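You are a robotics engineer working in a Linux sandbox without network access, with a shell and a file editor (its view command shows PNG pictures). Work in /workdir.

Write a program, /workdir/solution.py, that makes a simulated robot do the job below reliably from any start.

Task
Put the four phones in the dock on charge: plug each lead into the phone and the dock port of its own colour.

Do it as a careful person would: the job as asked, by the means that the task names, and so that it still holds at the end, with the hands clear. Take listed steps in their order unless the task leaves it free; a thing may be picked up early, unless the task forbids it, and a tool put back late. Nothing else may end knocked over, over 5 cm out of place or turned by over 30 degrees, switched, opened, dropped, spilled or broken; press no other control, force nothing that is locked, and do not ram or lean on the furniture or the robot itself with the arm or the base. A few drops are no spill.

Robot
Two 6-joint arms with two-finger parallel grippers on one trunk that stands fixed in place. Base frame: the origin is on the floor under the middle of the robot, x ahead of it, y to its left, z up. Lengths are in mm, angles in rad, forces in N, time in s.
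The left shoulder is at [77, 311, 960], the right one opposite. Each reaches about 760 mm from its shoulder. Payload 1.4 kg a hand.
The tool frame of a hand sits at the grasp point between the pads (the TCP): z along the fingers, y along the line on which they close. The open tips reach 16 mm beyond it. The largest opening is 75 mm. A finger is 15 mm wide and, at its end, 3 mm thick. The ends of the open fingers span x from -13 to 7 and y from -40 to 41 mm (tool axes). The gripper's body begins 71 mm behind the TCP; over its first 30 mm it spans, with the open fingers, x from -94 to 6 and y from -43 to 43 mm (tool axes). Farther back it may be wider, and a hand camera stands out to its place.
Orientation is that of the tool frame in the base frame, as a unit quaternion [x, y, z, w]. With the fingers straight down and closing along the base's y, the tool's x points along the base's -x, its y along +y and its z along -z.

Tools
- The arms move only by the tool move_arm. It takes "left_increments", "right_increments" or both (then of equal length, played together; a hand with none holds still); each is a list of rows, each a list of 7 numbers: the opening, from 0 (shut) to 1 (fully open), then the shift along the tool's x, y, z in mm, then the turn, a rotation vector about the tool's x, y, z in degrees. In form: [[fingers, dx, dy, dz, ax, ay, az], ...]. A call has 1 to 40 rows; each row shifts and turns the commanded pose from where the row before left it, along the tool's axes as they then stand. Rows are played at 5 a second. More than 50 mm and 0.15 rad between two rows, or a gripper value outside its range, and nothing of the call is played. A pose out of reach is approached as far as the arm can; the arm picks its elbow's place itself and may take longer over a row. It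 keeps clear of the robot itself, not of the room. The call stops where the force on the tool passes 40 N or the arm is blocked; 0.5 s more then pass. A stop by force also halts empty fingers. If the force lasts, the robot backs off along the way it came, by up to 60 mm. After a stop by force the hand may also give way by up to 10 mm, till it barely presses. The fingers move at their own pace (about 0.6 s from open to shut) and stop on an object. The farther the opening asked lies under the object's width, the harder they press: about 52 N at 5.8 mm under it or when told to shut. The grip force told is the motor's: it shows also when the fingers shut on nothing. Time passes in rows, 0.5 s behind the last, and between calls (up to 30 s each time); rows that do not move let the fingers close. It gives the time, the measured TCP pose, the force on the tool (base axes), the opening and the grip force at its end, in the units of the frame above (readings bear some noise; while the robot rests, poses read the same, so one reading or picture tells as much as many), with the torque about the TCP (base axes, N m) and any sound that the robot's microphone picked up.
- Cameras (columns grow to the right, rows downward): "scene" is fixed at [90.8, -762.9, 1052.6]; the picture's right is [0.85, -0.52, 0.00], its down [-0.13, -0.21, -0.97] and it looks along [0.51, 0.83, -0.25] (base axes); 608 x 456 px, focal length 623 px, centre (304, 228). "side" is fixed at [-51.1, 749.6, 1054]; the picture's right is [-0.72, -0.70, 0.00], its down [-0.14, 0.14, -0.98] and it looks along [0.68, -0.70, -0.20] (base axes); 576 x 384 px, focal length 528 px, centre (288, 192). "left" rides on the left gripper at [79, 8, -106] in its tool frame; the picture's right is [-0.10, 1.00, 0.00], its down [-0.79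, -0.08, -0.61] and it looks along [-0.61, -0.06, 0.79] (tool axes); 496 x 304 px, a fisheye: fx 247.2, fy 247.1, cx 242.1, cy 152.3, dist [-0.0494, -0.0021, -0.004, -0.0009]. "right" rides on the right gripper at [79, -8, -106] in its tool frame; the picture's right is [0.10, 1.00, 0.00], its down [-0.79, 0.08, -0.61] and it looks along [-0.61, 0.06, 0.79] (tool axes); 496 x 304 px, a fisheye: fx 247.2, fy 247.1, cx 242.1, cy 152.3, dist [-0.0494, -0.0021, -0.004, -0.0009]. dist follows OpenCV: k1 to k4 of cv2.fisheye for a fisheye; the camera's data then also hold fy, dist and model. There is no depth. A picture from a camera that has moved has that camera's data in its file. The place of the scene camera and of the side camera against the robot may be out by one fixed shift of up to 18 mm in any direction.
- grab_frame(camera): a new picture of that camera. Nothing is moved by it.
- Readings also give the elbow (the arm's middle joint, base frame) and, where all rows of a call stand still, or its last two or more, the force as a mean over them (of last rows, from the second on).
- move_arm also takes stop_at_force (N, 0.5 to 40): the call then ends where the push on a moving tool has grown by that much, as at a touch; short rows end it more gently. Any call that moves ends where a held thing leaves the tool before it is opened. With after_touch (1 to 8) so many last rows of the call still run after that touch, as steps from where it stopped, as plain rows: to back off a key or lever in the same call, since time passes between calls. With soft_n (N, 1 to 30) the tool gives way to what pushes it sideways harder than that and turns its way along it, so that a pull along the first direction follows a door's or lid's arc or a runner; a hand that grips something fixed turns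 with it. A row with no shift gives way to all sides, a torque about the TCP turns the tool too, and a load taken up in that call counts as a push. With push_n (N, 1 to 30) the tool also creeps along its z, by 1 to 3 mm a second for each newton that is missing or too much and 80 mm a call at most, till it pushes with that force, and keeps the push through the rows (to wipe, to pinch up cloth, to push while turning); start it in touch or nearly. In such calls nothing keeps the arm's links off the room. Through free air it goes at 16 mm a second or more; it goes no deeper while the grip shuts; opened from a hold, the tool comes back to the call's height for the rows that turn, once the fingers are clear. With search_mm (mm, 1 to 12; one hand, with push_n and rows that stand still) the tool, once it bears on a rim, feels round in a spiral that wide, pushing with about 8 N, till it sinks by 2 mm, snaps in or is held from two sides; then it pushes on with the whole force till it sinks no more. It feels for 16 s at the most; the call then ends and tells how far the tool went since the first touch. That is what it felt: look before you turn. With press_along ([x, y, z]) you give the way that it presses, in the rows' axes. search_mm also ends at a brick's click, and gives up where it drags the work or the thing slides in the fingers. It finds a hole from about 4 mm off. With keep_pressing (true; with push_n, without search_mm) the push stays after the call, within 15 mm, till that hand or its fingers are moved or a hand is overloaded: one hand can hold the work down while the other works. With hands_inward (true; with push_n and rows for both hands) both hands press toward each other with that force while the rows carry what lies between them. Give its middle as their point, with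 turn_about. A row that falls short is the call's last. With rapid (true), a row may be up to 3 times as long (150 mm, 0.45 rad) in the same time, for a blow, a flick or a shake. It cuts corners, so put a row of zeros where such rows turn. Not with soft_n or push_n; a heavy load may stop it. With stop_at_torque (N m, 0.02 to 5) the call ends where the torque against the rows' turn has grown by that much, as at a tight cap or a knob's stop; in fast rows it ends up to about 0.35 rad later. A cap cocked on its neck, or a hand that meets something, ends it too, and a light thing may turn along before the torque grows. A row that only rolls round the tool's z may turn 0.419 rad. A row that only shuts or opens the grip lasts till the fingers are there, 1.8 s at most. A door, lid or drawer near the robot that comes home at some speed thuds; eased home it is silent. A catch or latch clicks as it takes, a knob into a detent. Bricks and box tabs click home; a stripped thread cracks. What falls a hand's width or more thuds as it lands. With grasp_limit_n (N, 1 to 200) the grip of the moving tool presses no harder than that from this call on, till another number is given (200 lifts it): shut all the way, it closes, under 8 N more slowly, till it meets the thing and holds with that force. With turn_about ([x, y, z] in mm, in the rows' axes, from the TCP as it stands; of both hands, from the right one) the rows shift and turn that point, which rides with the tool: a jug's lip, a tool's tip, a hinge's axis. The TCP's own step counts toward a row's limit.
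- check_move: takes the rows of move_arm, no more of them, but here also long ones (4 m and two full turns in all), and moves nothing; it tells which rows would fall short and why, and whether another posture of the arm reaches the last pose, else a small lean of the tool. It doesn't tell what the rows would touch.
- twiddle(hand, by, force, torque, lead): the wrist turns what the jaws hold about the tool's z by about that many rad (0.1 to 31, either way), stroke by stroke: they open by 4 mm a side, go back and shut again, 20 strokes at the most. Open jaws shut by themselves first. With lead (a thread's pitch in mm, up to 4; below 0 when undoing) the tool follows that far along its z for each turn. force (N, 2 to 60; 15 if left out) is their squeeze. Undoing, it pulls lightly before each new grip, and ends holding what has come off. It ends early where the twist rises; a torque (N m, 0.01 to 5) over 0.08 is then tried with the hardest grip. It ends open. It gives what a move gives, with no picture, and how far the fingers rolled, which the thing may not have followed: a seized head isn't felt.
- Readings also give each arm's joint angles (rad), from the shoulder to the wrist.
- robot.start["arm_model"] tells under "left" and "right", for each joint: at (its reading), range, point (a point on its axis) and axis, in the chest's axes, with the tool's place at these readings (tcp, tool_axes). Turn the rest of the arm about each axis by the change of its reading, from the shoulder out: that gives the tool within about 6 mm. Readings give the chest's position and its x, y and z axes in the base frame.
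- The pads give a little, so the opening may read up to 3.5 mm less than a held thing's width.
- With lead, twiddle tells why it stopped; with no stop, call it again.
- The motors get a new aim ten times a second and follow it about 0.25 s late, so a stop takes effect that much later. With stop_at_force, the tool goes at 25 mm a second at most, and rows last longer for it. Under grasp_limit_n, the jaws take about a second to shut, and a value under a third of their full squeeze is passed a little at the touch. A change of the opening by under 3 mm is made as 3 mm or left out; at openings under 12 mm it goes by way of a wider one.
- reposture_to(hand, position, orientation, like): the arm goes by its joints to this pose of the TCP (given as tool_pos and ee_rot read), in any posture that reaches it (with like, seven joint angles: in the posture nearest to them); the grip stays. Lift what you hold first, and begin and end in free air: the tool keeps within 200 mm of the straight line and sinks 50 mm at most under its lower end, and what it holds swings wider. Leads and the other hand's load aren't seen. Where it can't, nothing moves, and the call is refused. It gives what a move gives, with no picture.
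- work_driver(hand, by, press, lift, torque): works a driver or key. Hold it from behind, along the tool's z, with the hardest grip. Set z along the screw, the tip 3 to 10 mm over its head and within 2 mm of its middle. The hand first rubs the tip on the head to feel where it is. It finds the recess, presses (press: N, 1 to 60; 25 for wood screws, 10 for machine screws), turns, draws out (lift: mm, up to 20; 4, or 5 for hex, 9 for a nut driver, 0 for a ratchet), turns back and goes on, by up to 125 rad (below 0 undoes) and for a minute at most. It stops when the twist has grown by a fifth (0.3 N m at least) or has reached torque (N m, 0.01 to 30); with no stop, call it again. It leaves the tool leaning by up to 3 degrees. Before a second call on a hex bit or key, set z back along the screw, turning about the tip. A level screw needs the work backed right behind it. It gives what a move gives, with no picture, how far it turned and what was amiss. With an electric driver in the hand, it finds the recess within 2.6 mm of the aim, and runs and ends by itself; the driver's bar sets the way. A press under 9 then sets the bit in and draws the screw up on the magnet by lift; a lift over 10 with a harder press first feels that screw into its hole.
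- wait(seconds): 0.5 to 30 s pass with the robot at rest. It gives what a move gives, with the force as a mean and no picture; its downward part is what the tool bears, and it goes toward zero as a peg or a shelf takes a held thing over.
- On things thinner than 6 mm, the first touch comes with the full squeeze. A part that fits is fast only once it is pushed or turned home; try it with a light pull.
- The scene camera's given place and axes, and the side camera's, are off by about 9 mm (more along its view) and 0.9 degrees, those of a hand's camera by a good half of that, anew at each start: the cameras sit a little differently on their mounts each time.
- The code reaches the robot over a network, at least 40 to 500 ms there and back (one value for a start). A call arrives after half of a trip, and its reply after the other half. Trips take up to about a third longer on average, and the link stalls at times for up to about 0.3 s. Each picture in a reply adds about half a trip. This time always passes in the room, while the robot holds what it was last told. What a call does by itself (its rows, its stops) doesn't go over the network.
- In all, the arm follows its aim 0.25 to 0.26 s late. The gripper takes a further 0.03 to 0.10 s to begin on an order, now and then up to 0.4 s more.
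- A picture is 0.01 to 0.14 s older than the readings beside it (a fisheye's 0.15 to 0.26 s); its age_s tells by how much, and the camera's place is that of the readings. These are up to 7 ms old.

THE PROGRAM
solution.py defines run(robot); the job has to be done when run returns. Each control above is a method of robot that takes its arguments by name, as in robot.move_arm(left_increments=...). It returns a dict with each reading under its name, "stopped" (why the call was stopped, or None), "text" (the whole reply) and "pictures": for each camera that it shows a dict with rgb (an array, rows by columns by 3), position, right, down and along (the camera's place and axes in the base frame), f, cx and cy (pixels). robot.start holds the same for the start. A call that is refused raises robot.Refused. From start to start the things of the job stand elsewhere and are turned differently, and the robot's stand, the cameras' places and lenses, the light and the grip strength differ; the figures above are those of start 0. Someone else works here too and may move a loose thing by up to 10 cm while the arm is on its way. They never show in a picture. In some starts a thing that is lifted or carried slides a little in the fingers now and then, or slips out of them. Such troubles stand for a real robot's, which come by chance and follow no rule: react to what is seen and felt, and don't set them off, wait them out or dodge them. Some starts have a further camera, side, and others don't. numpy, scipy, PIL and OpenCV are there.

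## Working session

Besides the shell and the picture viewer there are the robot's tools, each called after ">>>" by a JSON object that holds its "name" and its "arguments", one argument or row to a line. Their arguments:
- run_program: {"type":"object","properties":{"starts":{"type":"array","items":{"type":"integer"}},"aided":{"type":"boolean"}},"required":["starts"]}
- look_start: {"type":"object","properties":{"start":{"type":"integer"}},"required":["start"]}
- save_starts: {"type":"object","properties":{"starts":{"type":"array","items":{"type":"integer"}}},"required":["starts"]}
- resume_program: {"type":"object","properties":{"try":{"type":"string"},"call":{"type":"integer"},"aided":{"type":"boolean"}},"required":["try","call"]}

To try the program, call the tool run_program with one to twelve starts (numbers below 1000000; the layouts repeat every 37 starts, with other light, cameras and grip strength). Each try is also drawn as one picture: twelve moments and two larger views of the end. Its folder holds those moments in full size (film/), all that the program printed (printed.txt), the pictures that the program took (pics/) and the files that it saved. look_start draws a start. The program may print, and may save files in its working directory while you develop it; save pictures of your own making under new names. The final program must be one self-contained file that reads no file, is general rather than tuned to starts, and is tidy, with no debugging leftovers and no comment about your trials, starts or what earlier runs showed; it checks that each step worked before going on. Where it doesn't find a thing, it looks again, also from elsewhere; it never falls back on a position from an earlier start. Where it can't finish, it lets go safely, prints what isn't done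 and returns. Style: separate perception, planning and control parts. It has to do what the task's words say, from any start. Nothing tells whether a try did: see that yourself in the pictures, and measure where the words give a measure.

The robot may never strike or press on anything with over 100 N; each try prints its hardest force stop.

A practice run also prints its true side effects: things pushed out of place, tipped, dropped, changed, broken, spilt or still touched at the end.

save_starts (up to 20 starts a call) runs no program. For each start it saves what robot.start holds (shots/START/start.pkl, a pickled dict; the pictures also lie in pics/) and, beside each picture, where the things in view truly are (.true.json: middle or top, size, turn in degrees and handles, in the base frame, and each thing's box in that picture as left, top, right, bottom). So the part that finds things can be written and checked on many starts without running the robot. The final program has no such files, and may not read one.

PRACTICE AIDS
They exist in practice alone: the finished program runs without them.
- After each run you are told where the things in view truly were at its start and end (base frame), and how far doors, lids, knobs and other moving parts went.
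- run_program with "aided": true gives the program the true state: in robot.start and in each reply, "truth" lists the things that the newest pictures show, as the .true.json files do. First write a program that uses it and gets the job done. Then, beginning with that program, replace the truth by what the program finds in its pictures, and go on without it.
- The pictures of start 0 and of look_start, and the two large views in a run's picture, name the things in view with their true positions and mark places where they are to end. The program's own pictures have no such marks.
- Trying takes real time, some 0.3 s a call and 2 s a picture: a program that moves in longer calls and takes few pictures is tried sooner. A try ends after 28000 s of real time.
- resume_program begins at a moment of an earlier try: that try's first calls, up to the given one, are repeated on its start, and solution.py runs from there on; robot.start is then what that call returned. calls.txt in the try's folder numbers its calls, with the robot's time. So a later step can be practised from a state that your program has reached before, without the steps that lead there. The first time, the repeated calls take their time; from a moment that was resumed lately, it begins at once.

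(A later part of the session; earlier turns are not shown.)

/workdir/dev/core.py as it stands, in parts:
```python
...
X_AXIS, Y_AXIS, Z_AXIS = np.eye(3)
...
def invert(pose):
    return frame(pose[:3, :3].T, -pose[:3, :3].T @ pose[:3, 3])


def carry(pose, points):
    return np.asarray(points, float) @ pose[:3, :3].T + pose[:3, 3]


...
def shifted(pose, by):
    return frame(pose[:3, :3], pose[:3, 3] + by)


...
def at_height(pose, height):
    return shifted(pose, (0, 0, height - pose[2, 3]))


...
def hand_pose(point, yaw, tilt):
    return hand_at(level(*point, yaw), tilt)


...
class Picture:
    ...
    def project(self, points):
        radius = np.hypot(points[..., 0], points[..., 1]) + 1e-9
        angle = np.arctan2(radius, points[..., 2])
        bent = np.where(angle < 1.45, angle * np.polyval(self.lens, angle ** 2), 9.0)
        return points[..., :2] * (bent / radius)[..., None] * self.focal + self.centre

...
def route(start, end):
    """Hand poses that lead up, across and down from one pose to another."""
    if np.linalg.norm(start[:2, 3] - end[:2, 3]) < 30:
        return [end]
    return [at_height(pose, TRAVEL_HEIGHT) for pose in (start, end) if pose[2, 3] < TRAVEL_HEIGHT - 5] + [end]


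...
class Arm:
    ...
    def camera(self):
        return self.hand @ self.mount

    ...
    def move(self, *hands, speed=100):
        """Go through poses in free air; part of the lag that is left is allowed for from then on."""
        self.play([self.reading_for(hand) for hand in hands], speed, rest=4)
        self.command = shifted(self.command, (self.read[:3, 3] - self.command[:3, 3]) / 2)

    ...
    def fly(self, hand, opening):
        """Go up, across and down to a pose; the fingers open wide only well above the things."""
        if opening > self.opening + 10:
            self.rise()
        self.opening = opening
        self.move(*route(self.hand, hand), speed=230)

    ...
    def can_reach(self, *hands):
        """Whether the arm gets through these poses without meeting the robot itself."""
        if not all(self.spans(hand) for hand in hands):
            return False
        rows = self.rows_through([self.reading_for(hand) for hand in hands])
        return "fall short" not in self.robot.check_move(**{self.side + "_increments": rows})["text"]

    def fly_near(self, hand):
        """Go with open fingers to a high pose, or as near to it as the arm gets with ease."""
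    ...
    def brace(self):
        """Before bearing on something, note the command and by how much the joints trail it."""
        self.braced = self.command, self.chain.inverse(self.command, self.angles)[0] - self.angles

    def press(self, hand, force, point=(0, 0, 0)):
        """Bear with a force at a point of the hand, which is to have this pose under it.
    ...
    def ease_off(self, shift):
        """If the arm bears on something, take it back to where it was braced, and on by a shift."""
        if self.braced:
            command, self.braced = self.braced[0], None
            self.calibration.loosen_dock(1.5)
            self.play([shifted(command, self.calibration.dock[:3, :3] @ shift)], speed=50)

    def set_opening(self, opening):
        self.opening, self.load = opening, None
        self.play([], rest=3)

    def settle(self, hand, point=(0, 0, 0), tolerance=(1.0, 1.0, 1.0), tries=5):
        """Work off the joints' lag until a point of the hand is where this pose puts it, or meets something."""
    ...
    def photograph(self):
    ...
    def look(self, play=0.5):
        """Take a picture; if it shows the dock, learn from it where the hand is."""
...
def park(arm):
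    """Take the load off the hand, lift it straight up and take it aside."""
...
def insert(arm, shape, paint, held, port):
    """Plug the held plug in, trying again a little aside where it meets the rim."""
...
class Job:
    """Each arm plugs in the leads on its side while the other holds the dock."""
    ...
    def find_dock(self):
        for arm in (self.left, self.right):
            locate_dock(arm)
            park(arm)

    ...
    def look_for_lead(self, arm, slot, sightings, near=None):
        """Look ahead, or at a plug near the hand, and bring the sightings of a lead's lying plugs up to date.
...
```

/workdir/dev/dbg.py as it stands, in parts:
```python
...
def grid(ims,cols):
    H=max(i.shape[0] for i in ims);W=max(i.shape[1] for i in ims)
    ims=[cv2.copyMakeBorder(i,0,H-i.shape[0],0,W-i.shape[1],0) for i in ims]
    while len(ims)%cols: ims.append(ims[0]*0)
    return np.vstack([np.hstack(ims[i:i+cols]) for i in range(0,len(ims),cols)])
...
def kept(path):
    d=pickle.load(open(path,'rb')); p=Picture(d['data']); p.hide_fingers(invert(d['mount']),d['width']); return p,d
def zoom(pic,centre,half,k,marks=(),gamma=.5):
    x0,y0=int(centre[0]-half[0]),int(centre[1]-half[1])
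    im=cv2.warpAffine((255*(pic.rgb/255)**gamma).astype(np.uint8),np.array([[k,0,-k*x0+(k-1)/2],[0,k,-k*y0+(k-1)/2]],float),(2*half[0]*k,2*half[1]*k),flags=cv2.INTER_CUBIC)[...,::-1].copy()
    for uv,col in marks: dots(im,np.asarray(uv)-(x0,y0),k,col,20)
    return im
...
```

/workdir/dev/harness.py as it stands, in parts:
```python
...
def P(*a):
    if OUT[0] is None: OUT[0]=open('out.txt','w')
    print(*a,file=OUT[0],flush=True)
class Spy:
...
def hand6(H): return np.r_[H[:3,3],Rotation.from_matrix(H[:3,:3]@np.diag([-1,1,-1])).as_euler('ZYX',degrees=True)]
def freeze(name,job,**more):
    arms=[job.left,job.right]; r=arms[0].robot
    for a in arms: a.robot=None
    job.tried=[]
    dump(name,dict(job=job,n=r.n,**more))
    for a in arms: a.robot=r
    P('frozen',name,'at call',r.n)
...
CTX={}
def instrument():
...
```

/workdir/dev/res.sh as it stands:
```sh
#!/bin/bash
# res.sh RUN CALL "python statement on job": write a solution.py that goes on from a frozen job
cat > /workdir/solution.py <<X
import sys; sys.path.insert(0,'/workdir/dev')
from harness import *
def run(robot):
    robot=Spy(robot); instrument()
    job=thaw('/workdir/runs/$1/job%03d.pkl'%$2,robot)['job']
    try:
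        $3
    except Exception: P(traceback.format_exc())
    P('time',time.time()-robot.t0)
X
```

View /workdir/v/a.png

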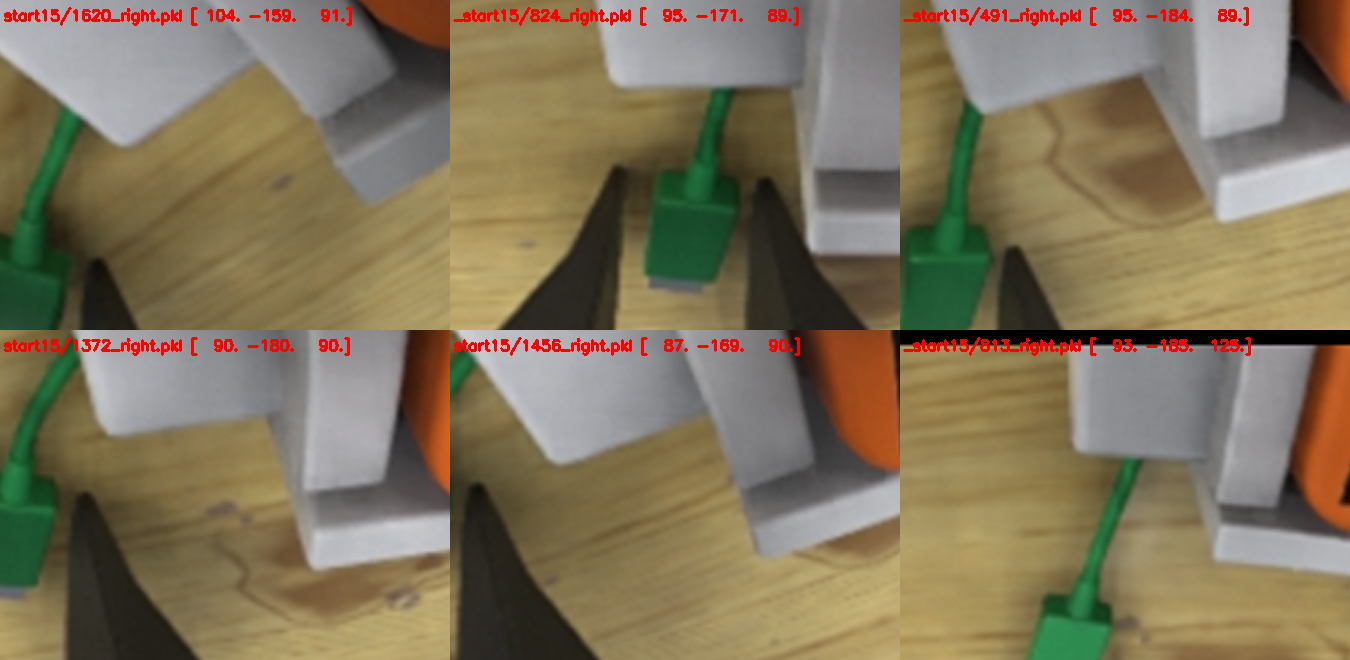

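```bash
cd /workdir/dev; grep -h -o '"name": "charging dock"[^}]*' ../shots/15/pics/*.true.json | head -1; python - <<'E'
import json,glob
for f in glob.glob('/workdir/shots/15/pics/*.true.json'):
    for t in json.load(open(f))['things']:
        if 'dock' in t['name'] or 'orange phone' in t['name'] or 'green' in t['name']: print({k:v for k,v in t.items() if k!='box'})
    print()
E
cat > ../solution.py <<'E'
import sys; sys.path.insert(0,'/workdir/dev')
from harness import *
def run(robot):
    robot=Spy(robot); instrument()
    job=Job(robot); a=job.right
    try:
        job.right.fly_near(hand_pose((330, -400, 230), 0, 10))
        job.find_dock(); freeze('job%03d'%robot.n,job)
        for p,yaw,tilt,o in (((60,-200,110),20,10,75),((100,-170,90),60,10,75),((141,-160,85),90,0,75),((141,-150,75),90,15,75),((141,-168,68),90,10,12),((160,-150,75),110,0,75),((160,-165,80),0,-10,75)):
            h=hand_pose(p,yaw,tilt); ok=a.can_reach(*route(a.hand,h)); P(p,ok)
            if ok: a.fly(h,o); a.look(); P(robot.n,CTX['sight'],CTX['jump'],a.camera[:3,3])
        park(a)
    except Exception: P(traceback.format_exc())
E
```

```text
{'name': 'green lead', 'centre': [479.0, -146.0, 722.0], 'corners': [[430.0, -157.0, 722.0], [543.0, -177.0, 724.0], [546.0, -135.0, 724.0], [436.0, -120.0, 722.0]], 'top_z': 724.0}
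{'name': 'wide green plug', 'centre': [567.0, -138.0, 724.0], 'size': [16.0, 9.0, 45.0], 'yaw': -99.0, 'tilt': 90, 'foot_top_z': [720.0, 729.0]}
{'name': 'slim green plug', 'centre': [561.0, -180.0, 724.0], 'size': [13.0, 8.0, 40.0], 'yaw': -99.0, 'tilt': 90, 'foot_top_z': [720.0, 728.0]}
{'name': 'orange phone', 'centre': [414.0, -75.0, 772.0], 'size': [72.0, 138.0, 14.0], 'yaw': -90.0, 'tilt': 0, 'foot_top_z': [765.0, 779.0]}
{'name': 'green phone', 'centre': [414.0, 6.0, 772.0], 'size': [72.0, 138.0, 14.0], 'yaw': -90.0, 'tilt': 0, 'foot_top_z': [765.0, 779.0]}

{'name': 'green lead', 'centre': [479.0, -146.0, 722.0], 'corners': [[430.0, -157.0, 722.0], [543.0, -177.0, 724.0], [546.0, -135.0, 724.0], [436.0, -120.0, 722.0]], 'top_z': 724.0}
{'name': 'wide green plug', 'centre': [567.0, -138.0, 724.0], 'size': [16.0, 9.0, 45.0], 'yaw': -99.0, 'tilt': 90, 'foot_top_z': [720.0, 729.0]}
{'name': 'slim green plug', 'centre': [561.0, -180.0, 724.0], 'size': [13.0, 8.0, 40.0], 'yaw': -99.0, 'tilt': 90, 'foot_top_z': [720.0, 728.0]}
{'name': 'orange phone', 'centre': [414.0, -75.0, 772.0], 'size': [72.0, 138.0, 14.0], 'yaw': -90.0, 'tilt': 0, 'foot_top_z': [765.0, 779.0]}
{'name': 'green phone', 'centre': [414.0, 6.0, 772.0], 'size': [72.0, 138.0, 14.0], 'yaw': -90.0, 'tilt': 0, 'foot_top_z': [765.0, 779.0]}

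{'name': 'green lead', 'centre': [479.0, -146.0, 722.0], 'corners': [[430.0, -157.0, 722.0], [543.0, -177.0, 724.0], [546.0, -135.0, 724.0], [436.0, -120.0, 722.0]], 'top_z': 724.0}
{'name': 'wide green plug', 'centre': [567.0, -138.0, 724.0], 'size': [16.0, 9.0, 45.0], 'yaw': -99.0, 'tilt': 90, 'foot_top_z': [720.0, 729.0]}
{'name': 'slim green plug', 'centre': [561.0, -180.0, 724.0], 'size': [13.0, 8.0, 40.0], 'yaw': -99.0, 'tilt': 90, 'foot_top_z': [720.0, 728.0]}
{'name': 'orange phone', 'centre': [414.0, -75.0, 772.0], 'size': [72.0, 138.0, 14.0], 'yaw': -90.0, 'tilt': 0, 'foot_top_z': [765.0, 779.0]}
{'name': 'green phone', 'centre': [414.0, 6.0, 772.0], 'size': [72.0, 138.0, 14.0], 'yaw': -90.0, 'tilt': 0, 'foot_top_z': [765.0, 779.0]}

{'name': 'green lead', 'centre': [479.0, -146.0, 722.0], 'corners': [[430.0, -157.0, 722.0], [543.0, -177.0, 724.0], [546.0, -135.0, 724.0], [436.0, -120.0, 722.0]], 'top_z': 724.0}
{'name': 'wide green plug', 'centre': [567.0, -138.0, 724.0], 'size': [16.0, 9.0, 45.0], 'yaw': -99.0, 'tilt': 90, 'foot_top_z': [720.0, 729.0]}
{'name': 'slim green plug', 'centre': [561.0, -180.0, 724.0], 'size': [13.0, 8.0, 40.0], 'yaw': -99.0, 'tilt': 90, 'foot_top_z': [720.0, 728.0]}
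{'name': 'orange phone', 'centre': [414.0, -75.0, 772.0], 'size': [72.0, 138.0, 14.0], 'yaw': -90.0, 'tilt': 0, 'foot_top_z': [765.0, 779.0]}
{'name': 'green phone', 'centre': [414.0, 6.0, 772.0], 'size': [72.0, 138.0, 14.0], 'yaw': -90.0, 'tilt': 0, 'foot_top_z': [765.0, 779.0]}
```

>>> {"name": "run_program", "arguments": {
  "starts": [15],
  "aided": true
}}

```text
start 15: the program ran to its end; ended at 79 s after 66 calls; force stops 0; side effects: none; picture: runs/051_start15/film.png
truly, at the start (base frame, mm): yellow lead middle [374.0, 391.0, 722.0]; wide yellow plug middle [443.0, 445.0, 724.0], turned -66.0 degrees; slim yellow plug middle [461.0, 407.0, 724.0], turned -66.0 degrees; purple lead middle [339.0, 300.0, 722.0]; wide purple plug middle [419.0, 336.0, 724.0], turned -80.0 degrees; slim purple plug middle [427.0, 295.0, 724.0], turned -80.0 degrees; green lead middle [479.0, -146.0, 722.0]; wide green plug middle [567.0, -138.0, 724.0], turned -99.0 degrees; slim green plug middle [561.0, -180.0, 724.0], turned -99.0 degrees; orange lead middle [358.0, -246.0, 722.0]; wide orange plug middle [443.0, -269.0, 724.0], turned -119.0 degrees; slim orange plug middle [422.0, -306.0, 724.0], turned -119.0 degrees; yellow phone middle [414.0, 170.0, 771.0], turned -90.0 degrees; purple phone middle [414.0, 88.0, 771.0], turned -90.0 degrees; orange phone middle [414.0, -75.0, 772.0], turned -90.0 degrees; green phone middle [414.0, 6.0, 772.0], turned -90.0 degrees
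truly, at the end (base frame, mm): yellow lead middle [374.0, 391.0, 722.0]; wide yellow plug middle [443.0, 445.0, 724.0], turned -66.0 degrees; slim yellow plug middle [461.0, 407.0, 724.0], turned -66.0 degrees; purple lead middle [339.0, 300.0, 722.0]; wide purple plug middle [419.0, 336.0, 724.0], turned -80.0 degrees; slim purple plug middle [427.0, 295.0, 724.0], turned -80.0 degrees; green lead middle [479.0, -146.0, 722.0]; wide green plug middle [567.0, -138.0, 724.0], turned -99.0 degrees; slim green plug middle [561.0, -180.0, 724.0], turned -99.0 degrees; orange lead middle [358.0, -246.0, 722.0]; wide orange plug middle [443.0, -269.0, 724.0], turned -119.0 degrees; slim orange plug middle [422.0, -306.0, 724.0], turned -119.0 degrees; yellow phone middle [414.0, 170.0, 771.0], turned -90.0 degrees; curing lamp key middle [595.0, 340.0, 784.0], slid to -0.0 (shut 0.0, open 2.0); ultraviolet curing lamp middle [595.0, 380.0, 752.0], turned -90.0 degrees; orange phone middle [414.0, -75.0, 772.0], turned -90.0 degrees
truly, parts that move: curing lamp key slides from 0 (shut) to 2 (open) mm: -0 at the start, -0 to -0 on the way, -0 at the end
```

```bash
cd /workdir/dev; tail -18 ../runs/051_start15/out.txt | cut -c1-170; cat > rail3.py <<'E'
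from dbg import *
ims=[]
for f in sorted(glob.glob('../runs/051_start15/0[4-6]*_right.pkl'))[-6:]:
    p,d=kept(f); cam=d['hand']@d['mount']; c=cam[:3,3]
    pr=lambda pts:p.project(carry(invert(cam),np.array(pts,float)))
    uv=pr([[138,-165,52]])[0]
    im=zoom(p,uv,(50,36),5,[(pr([[144,-168,54],[139,-168,54],[134,-168,54],[134,-160,54],[135,-185,44],[144,-150,54],[139,-150,54]]),(0,0,255))],gamma=1.0)
    cv2.putText(im,f'{f[-13:]} {c.round()}',(3,20),0,.5,(0,0,255),2); ims.append(im)
cv2.imwrite('/workdir/v/a.png',grid(ims,3))
E
python rail3.py
```

```text
     look 11 left [-29.  87. 158.   0.  -3.   2.] [ -2.2 -12.6  -7.9  -2.4   1.8  -0.4] (291, 0.9)
20 located left [336.4  51.  718.4   0.5   0.1   0.4   0.1   1.8   0.9  -0.6] [ 3.8 -1.3  1. ]
     look 31 right [-24. -92. 160.  -1.  -3.  -1.] [ -7.3   6.2 -10.5   1.5   2.1   0.9] (297, 0.92)
40 located right [336.5  47.2 720.6  -0.4  -0.2   0.5   0.1   2.   -0.5  -1.7] [-3.4 -0.9  2.3]
frozen job042 at call 42
(60, -200, 110) True
45 (113, 0.9) [ 0.1 -1.1 -1.4  0.5 -0.7 -0.1] [ -25.4 -241.9  215.8]
(100, -170, 90) True
48 (65, 1.0) [ 0.4 -1.6  0.1  0.6 -0.2  0. ] [  62.7 -256.1  194.6]
(141, -160, 85) True
51 (72, 0.8) [-0.1 -0.2  0.   0.   0.3  0. ] [ 150.3 -230.3  205.2]
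(141, -150, 75) True
54 (71, 0.97) [-0.2  0.7  0.2  0.   0.1 -0.2] [ 148.9 -250.5  172.4]
(141, -168, 68) True
57 (39, 0.89) [-1.3  0.2 -0.2  0.2  0.   0. ] [ 150.6 -258.   173.9]
(160, -150, 75) True
62 (69, 0.62) [ 1.2 -0.5  0.3  0.  -0.   0.1] [ 195.1 -216.6  196.7]
(160, -165, 80) False
```

View /workdir/v/a.png

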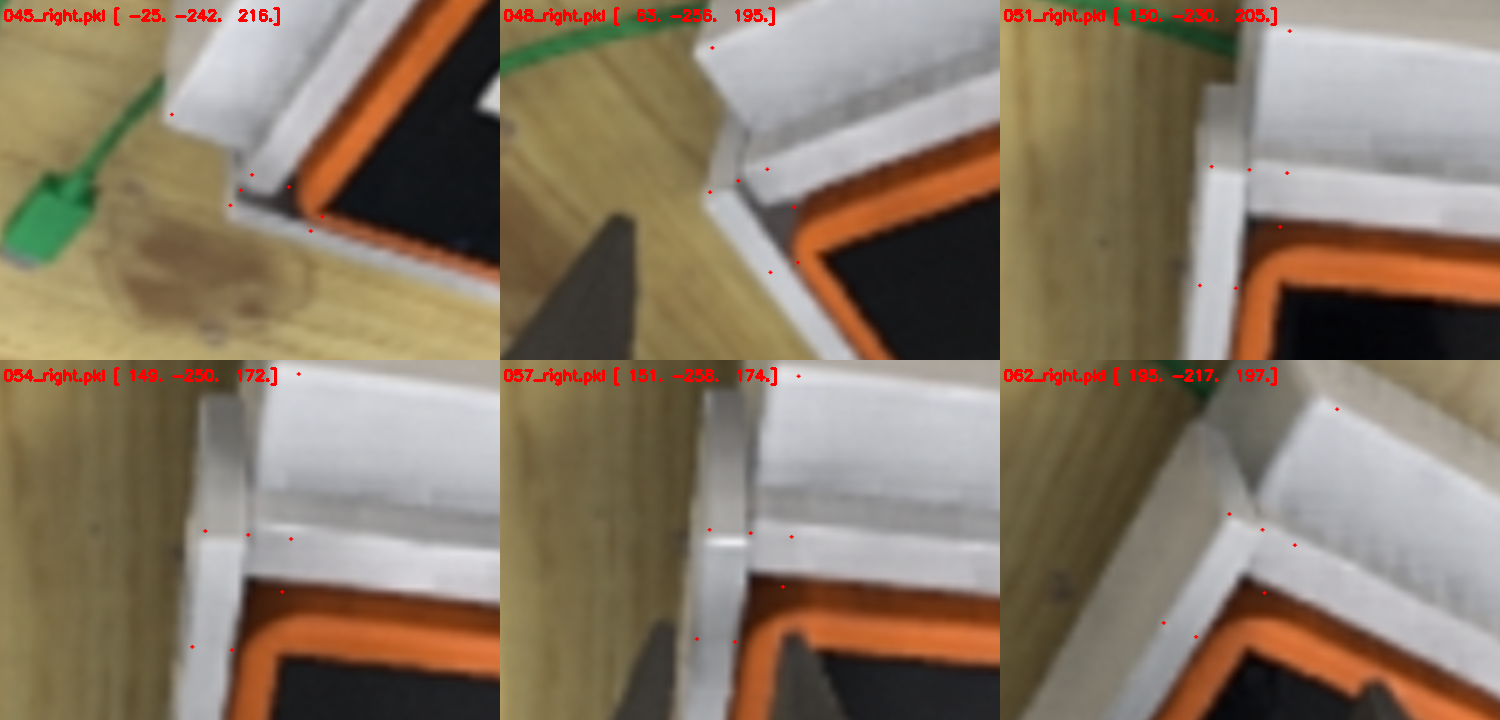

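```bash
cd /workdir/dev; cat > x18.py <<'E'
from harness import *
def st(robot):
    robot.grab_frame(camera='side' if 'side' in robot.start['pictures'] else 'scene'); robot.grab_frame(camera='scene'); T=robot.T
    return [T[k]['centre'] for k in ('orange phone','yellow phone','green lead') if k in T]
def view(job,arm,slot):
    arm.fly_near(hand_pose((100,arm.sign*290,120),0,5)); job.look_for_lead(arm,slot,[])
def go(job,robot,arm,y=173.5,tilt=10,distance=28):
    s=arm.sign; way=-s*Y_AXIS
    hand=hand_pose((141.5,s*y,51),-s*90,tilt)
    def log(*t): P(robot.n,*t,hand6(arm.hand),arm.force,arm.width,st(robot))
    arm.fly(shifted(hand,(0,-s*25,30)),75); arm.look(); P(CTX['sight'],CTX['jump'])
    above=shifted(hand,10*Z_AXIS)
    arm.opening=18; arm.move(above); arm.settle(above,tolerance=(.6,.6,1)); arm.look(); P(CTX['sight'],CTX['jump']); arm.settle(above,tolerance=(.6,.6,1))
    arm.brace(); log('above')
    for z,f in ((56,0),(52,0),(51,3),(51,6)):
        arm.press(at_height(hand,z),-f*Z_AXIS); log(z,f)
    arm.look(); arm.set_opening(0); log('shut')
    arm.photograph()
    hand=arm.hand
    for f in (0,6,10,13,16,19,22):
        arm.press(at_height(hand,arm.hand[2,3]+1),f*Z_AXIS); log('up',f)
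        if arm.hand[2,3]-hand[2,3]>5+0.3*f: break
    z=arm.hand[2,3]; gone=0; g=4
    for _ in range(14):
        arm.press(shifted(at_height(hand,z),(gone+3)*way),f*Z_AXIS+g*way); log('side',g)
        step=(arm.hand-hand)[:3,3]@way-gone; gone+=step; g+=2*(step<2)
        if gone-.3*g>distance or arm.width<1 or g>20: break
    arm.ease_off((gone-.3*g)*way); log('down')
    arm.set_opening(18); arm.move(shifted(arm.hand,30*Z_AXIS)); view(job,arm,2); log('end')
E
bash res.sh 051_start15 42 "import x18; x18.go(job,robot,job.right)"
```

```text
(no output)
```

>>> {"name": "resume_program", "arguments": {
  "try": "051_start15",
  "call": 42,
  "aided": true
}}

```text
start 15: the program ran to its end; ended at 112 s after 81 calls; force stops 0; side effects: none; picture: runs/052_start15/film.png
truly, at the start (base frame, mm): yellow lead middle [374.0, 391.0, 722.0]; wide yellow plug middle [443.0, 445.0, 724.0], turned -66.0 degrees; slim yellow plug middle [461.0, 407.0, 724.0], turned -66.0 degrees; purple lead middle [339.0, 300.0, 722.0]; wide purple plug middle [419.0, 336.0, 724.0], turned -80.0 degrees; slim purple plug middle [427.0, 295.0, 724.0], turned -80.0 degrees; green lead middle [479.0, -146.0, 722.0]; wide green plug middle [567.0, -138.0, 724.0], turned -99.0 degrees; slim green plug middle [561.0, -180.0, 724.0], turned -99.0 degrees; orange lead middle [358.0, -246.0, 722.0]; wide orange plug middle [443.0, -269.0, 724.0], turned -119.0 degrees; slim orange plug middle [422.0, -306.0, 724.0], turned -119.0 degrees; yellow phone middle [414.0, 170.0, 771.0], turned -90.0 degrees; purple phone middle [414.0, 88.0, 771.0], turned -90.0 degrees; orange phone middle [414.0, -75.0, 772.0], turned -90.0 degrees; green phone middle [414.0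, 6.0, 772.0], turned -90.0 degrees
truly, at the end (base frame, mm): yellow lead middle [374.0, 391.0, 722.0]; wide yellow plug middle [443.0, 445.0, 724.0], turned -66.0 degrees; slim yellow plug middle [461.0, 407.0, 724.0], turned -66.0 degrees; purple lead middle [339.0, 300.0, 722.0]; wide purple plug middle [419.0, 336.0, 724.0], turned -80.0 degrees; slim purple plug middle [427.0, 295.0, 724.0], turned -80.0 degrees; green lead middle [480.0, -146.0, 722.0]; wide green plug middle [567.0, -138.0, 724.0], turned -99.0 degrees; slim green plug middle [561.0, -180.0, 724.0], turned -99.0 degrees; orange lead middle [358.0, -246.0, 722.0]; wide orange plug middle [443.0, -269.0, 724.0], turned -119.0 degrees; slim orange plug middle [422.0, -306.0, 724.0], turned -119.0 degrees; orange phone middle [417.0, -59.0, 772.0], turned -87.0 degrees; yellow phone middle [412.0, 186.0, 771.0], turned -87.0 degrees; microfibre cloth middle [596.0, -277.0, 723.0], its own corners [[665.0, -344.0, 723.0], [661.0, -214.0, 725.0], [531.0, -213.0, 723.0], [535.0, -342.0, 723.0]], 100% lying open; curing lamp key middle [595.0, 340.0, 784.0], slid to -0.0 (shut 0.0, open 2.0)
truly, parts that move: curing lamp key slides from 0 (shut) to 2 (open) mm: -0 at the start, -0 to -0 on the way, -0 at the end
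```

```bash
cd /workdir; ls; ls runs | tail -8; cat runs/052_start15/out.txt | head -80; ls runs/052_start15 runs/052_start15/pics | tail -40
```

```text
bak
dev
pics
runs
shots
solution.py
src
start0
v
047_start59
048_start51
049_start51
050_start29
050_start43
050_start51
051_start15
052_start15
(68, 0.85) [ 2.3 -2.1 -1.   1.1 -0.1 -0.1]
(41, 0.85) [-2.   0.5 -0.4  0.2  0.2 -0.2]
50 above [ 141.6 -173.2   61.2   90.   -10.    -0.2] [-2.6 -1.  -0.6] 17.6 [[414.0, -75.0, 772.0], [414.0, 170.0, 771.0], [479.0, -146.0, 722.0]]
53 56 0 [ 142.1 -173.    57.7   90.   -10.    -0.2] [-0.4  0.2  0.2] 17.6 [[414.0, -75.0, 772.0], [414.0, 170.0, 771.0], [479.0, -146.0, 722.0]]
56 52 0 [ 142.1 -173.    53.6   90.   -10.    -0.2] [-0.2  0.5  0.2] 17.6 [[414.0, -75.0, 772.0], [414.0, 170.0, 771.0], [479.0, -146.0, 722.0]]
59 51 3 [ 141.8 -172.9   52.3   90.1   -9.9    0.1] [-0.7 -0.4  4.1] 17.6 [[414.0, -75.0, 772.0], [414.0, 170.0, 771.0], [479.0, -146.0, 722.0]]
62 51 6 [ 141.4 -173.    51.9   90.   -10.1    0.2] [-3.  -1.1  8.9] 17.6 [[414.0, -75.0, 772.0], [414.0, 170.0, 771.0], [479.0, -146.0, 722.0]]
66 shut [ 141.4 -172.4   52.3   89.9  -10.     0.4] [0.4 0.6 9.6] 5.8 [[413.0, -75.0, 772.0], [414.0, 170.0, 771.0], [479.0, -146.0, 722.0]]
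70 up 0 [ 141.9 -172.2   54.1   89.9  -10.     0.4] [2.5 2.3 0.9] 5.8 [[413.0, -75.0, 772.0], [414.0, 170.0, 771.0], [479.0, -146.0, 722.0]]
73 up 6 [ 142.5 -172.2   55.4   89.9   -9.9    0.4] [ 1.3  1.1 -9. ] 5.8 [[413.0, -75.0, 772.0], [414.0, 170.0, 771.0], [479.0, -146.0, 722.0]]
76 up 10 [ 143.  -172.7   56.5   89.9   -9.8    0.2] [ -9.5  -5.1 -12.6] 5.8 [[413.0, -75.0, 772.0], [414.0, 170.0, 771.0], [479.0, -146.0, 722.0]]
79 up 13 [ 145.  -171.3   58.9   90.4  -10.    -0.3] [  9.6   3.6 -15.8] 5.8 [[415.0, -75.0, 772.0], [414.0, 170.0, 771.0], [480.0, -146.0, 722.0]]
82 up 16 [ 146.7 -171.4   61.5   90.7  -10.    -0.7] [  3.7   2.8 -17.9] 5.8 [[416.0, -75.0, 773.0], [414.0, 170.0, 771.0], [480.0, -146.0, 722.0]]
85 up 19 [ 148.1 -170.7   66.4   90.8   -9.7   -0.9] [ -1.6   0.8 -18.2] 5.8 [[417.0, -74.0, 777.0], [414.0, 170.0, 771.0], [480.0, -146.0, 722.0]]
88 side 4 [ 152.  -162.8   72.1   91.9  -10.8   -2. ] [  5.2  -0.7 -16.4] 5.8 [[421.0, -72.0, 780.0], [414.0, 170.0, 771.0], [480.0, -146.0, 722.0]]
91 side 4 [ 154.6 -159.4   75.3   92.5   -9.9   -2.5] [ -2.6  -9.1 -14.4] 5.8 [[424.0, -71.0, 783.0], [411.0, 174.0, 777.0], [480.0, -146.0, 722.0]]
94 side 4 [ 156.3 -158.4   74.9   93.    -8.9   -3.3] [  3.6  -6.1 -12.6] 5.8 [[426.0, -71.0, 782.0], [411.0, 174.0, 778.0], [480.0, -146.0, 722.0]]
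97 side 6 [ 160.1 -156.1   75.2   93.6   -9.1   -3.9] [ -0.7  -9.4 -13.8] 5.8 [[429.0, -70.0, 781.0], [411.0, 175.0, 778.0], [480.0, -146.0, 722.0]]
100 side 6 [ 160.4 -154.9   75.9   93.8   -8.9   -4.1] [  1.4  -9.4 -12.9] 5.8 [[430.0, -69.0, 782.0], [411.0, 175.0, 778.0], [480.0, -146.0, 722.0]]
103 side 8 [ 163.8 -151.9   77.    94.4   -9.1   -4.6] [ -2.7 -12.8 -13.8] 5.8 [[433.0, -68.0, 782.0], [411.0, 176.0, 779.0], [480.0, -146.0, 722.0]]
106 side 8 [ 165.5 -150.3   77.2   94.5   -9.    -4.9] [  3.1 -10.8 -12.9] 5.9 [[435.0, -68.0, 782.0], [410.0, 176.0, 779.0], [480.0, -146.0, 722.0]]
109 side 10 [ 166.  -137.5   76.2   95.4  -10.9   -5.4] [  3.4  -8.1 -15.1] 5.9 [[434.0, -55.0, 779.0], [407.0, 188.0, 779.0], [480.0, -146.0, 722.0]]
112 down [ 150.9 -150.    57.    91.9   -7.9   -1.5] [ 6.2 -1.7 -8.2] 5.8 [[421.0, -59.0, 772.0], [411.0, 185.0, 772.0], [480.0, -146.0, 722.0]]
     look 121 right [  96. -303.  120.   -0.   -4.    1.] [  2.8 -14.7  -0.1  -0.2   0.9   0.5] (82, 0.82)
   121 plugs green [('slim', array([ 221., -248.,    3.,   -5.]), 0.75, 316)]
121 end [  95.8 -303.5  119.5   -0.5   -3.9    0.7] [ 0.3  0.8 -1.3] 74.5 [[417.0, -59.0, 772.0], [412.0, 186.0, 771.0], [480.0, -146.0, 722.0]]
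time 48.24342346191406
101_scene.json
101_scene.png
103_scene.json
103_scene.png
104_scene.json
104_scene.png
106_scene.json
106_scene.png
107_scene.json
107_scene.png
109_scene.json
109_scene.png
110_scene.json
110_scene.png
112_scene.json
112_scene.png
113_scene.json
113_scene.png
115_scene.json
115_scene.png
116_scene.json
116_scene.png
118_scene.json
118_scene.png
119_scene.json
119_scene.png
121_scene.json
121_scene.png
122_scene.json
122_scene.png
124_scene.json
124_scene.png
125_scene.json
125_scene.png
133_right.json
133_right.png
134_scene.json
134_scene.png
135_scene.json
135_scene.png
```

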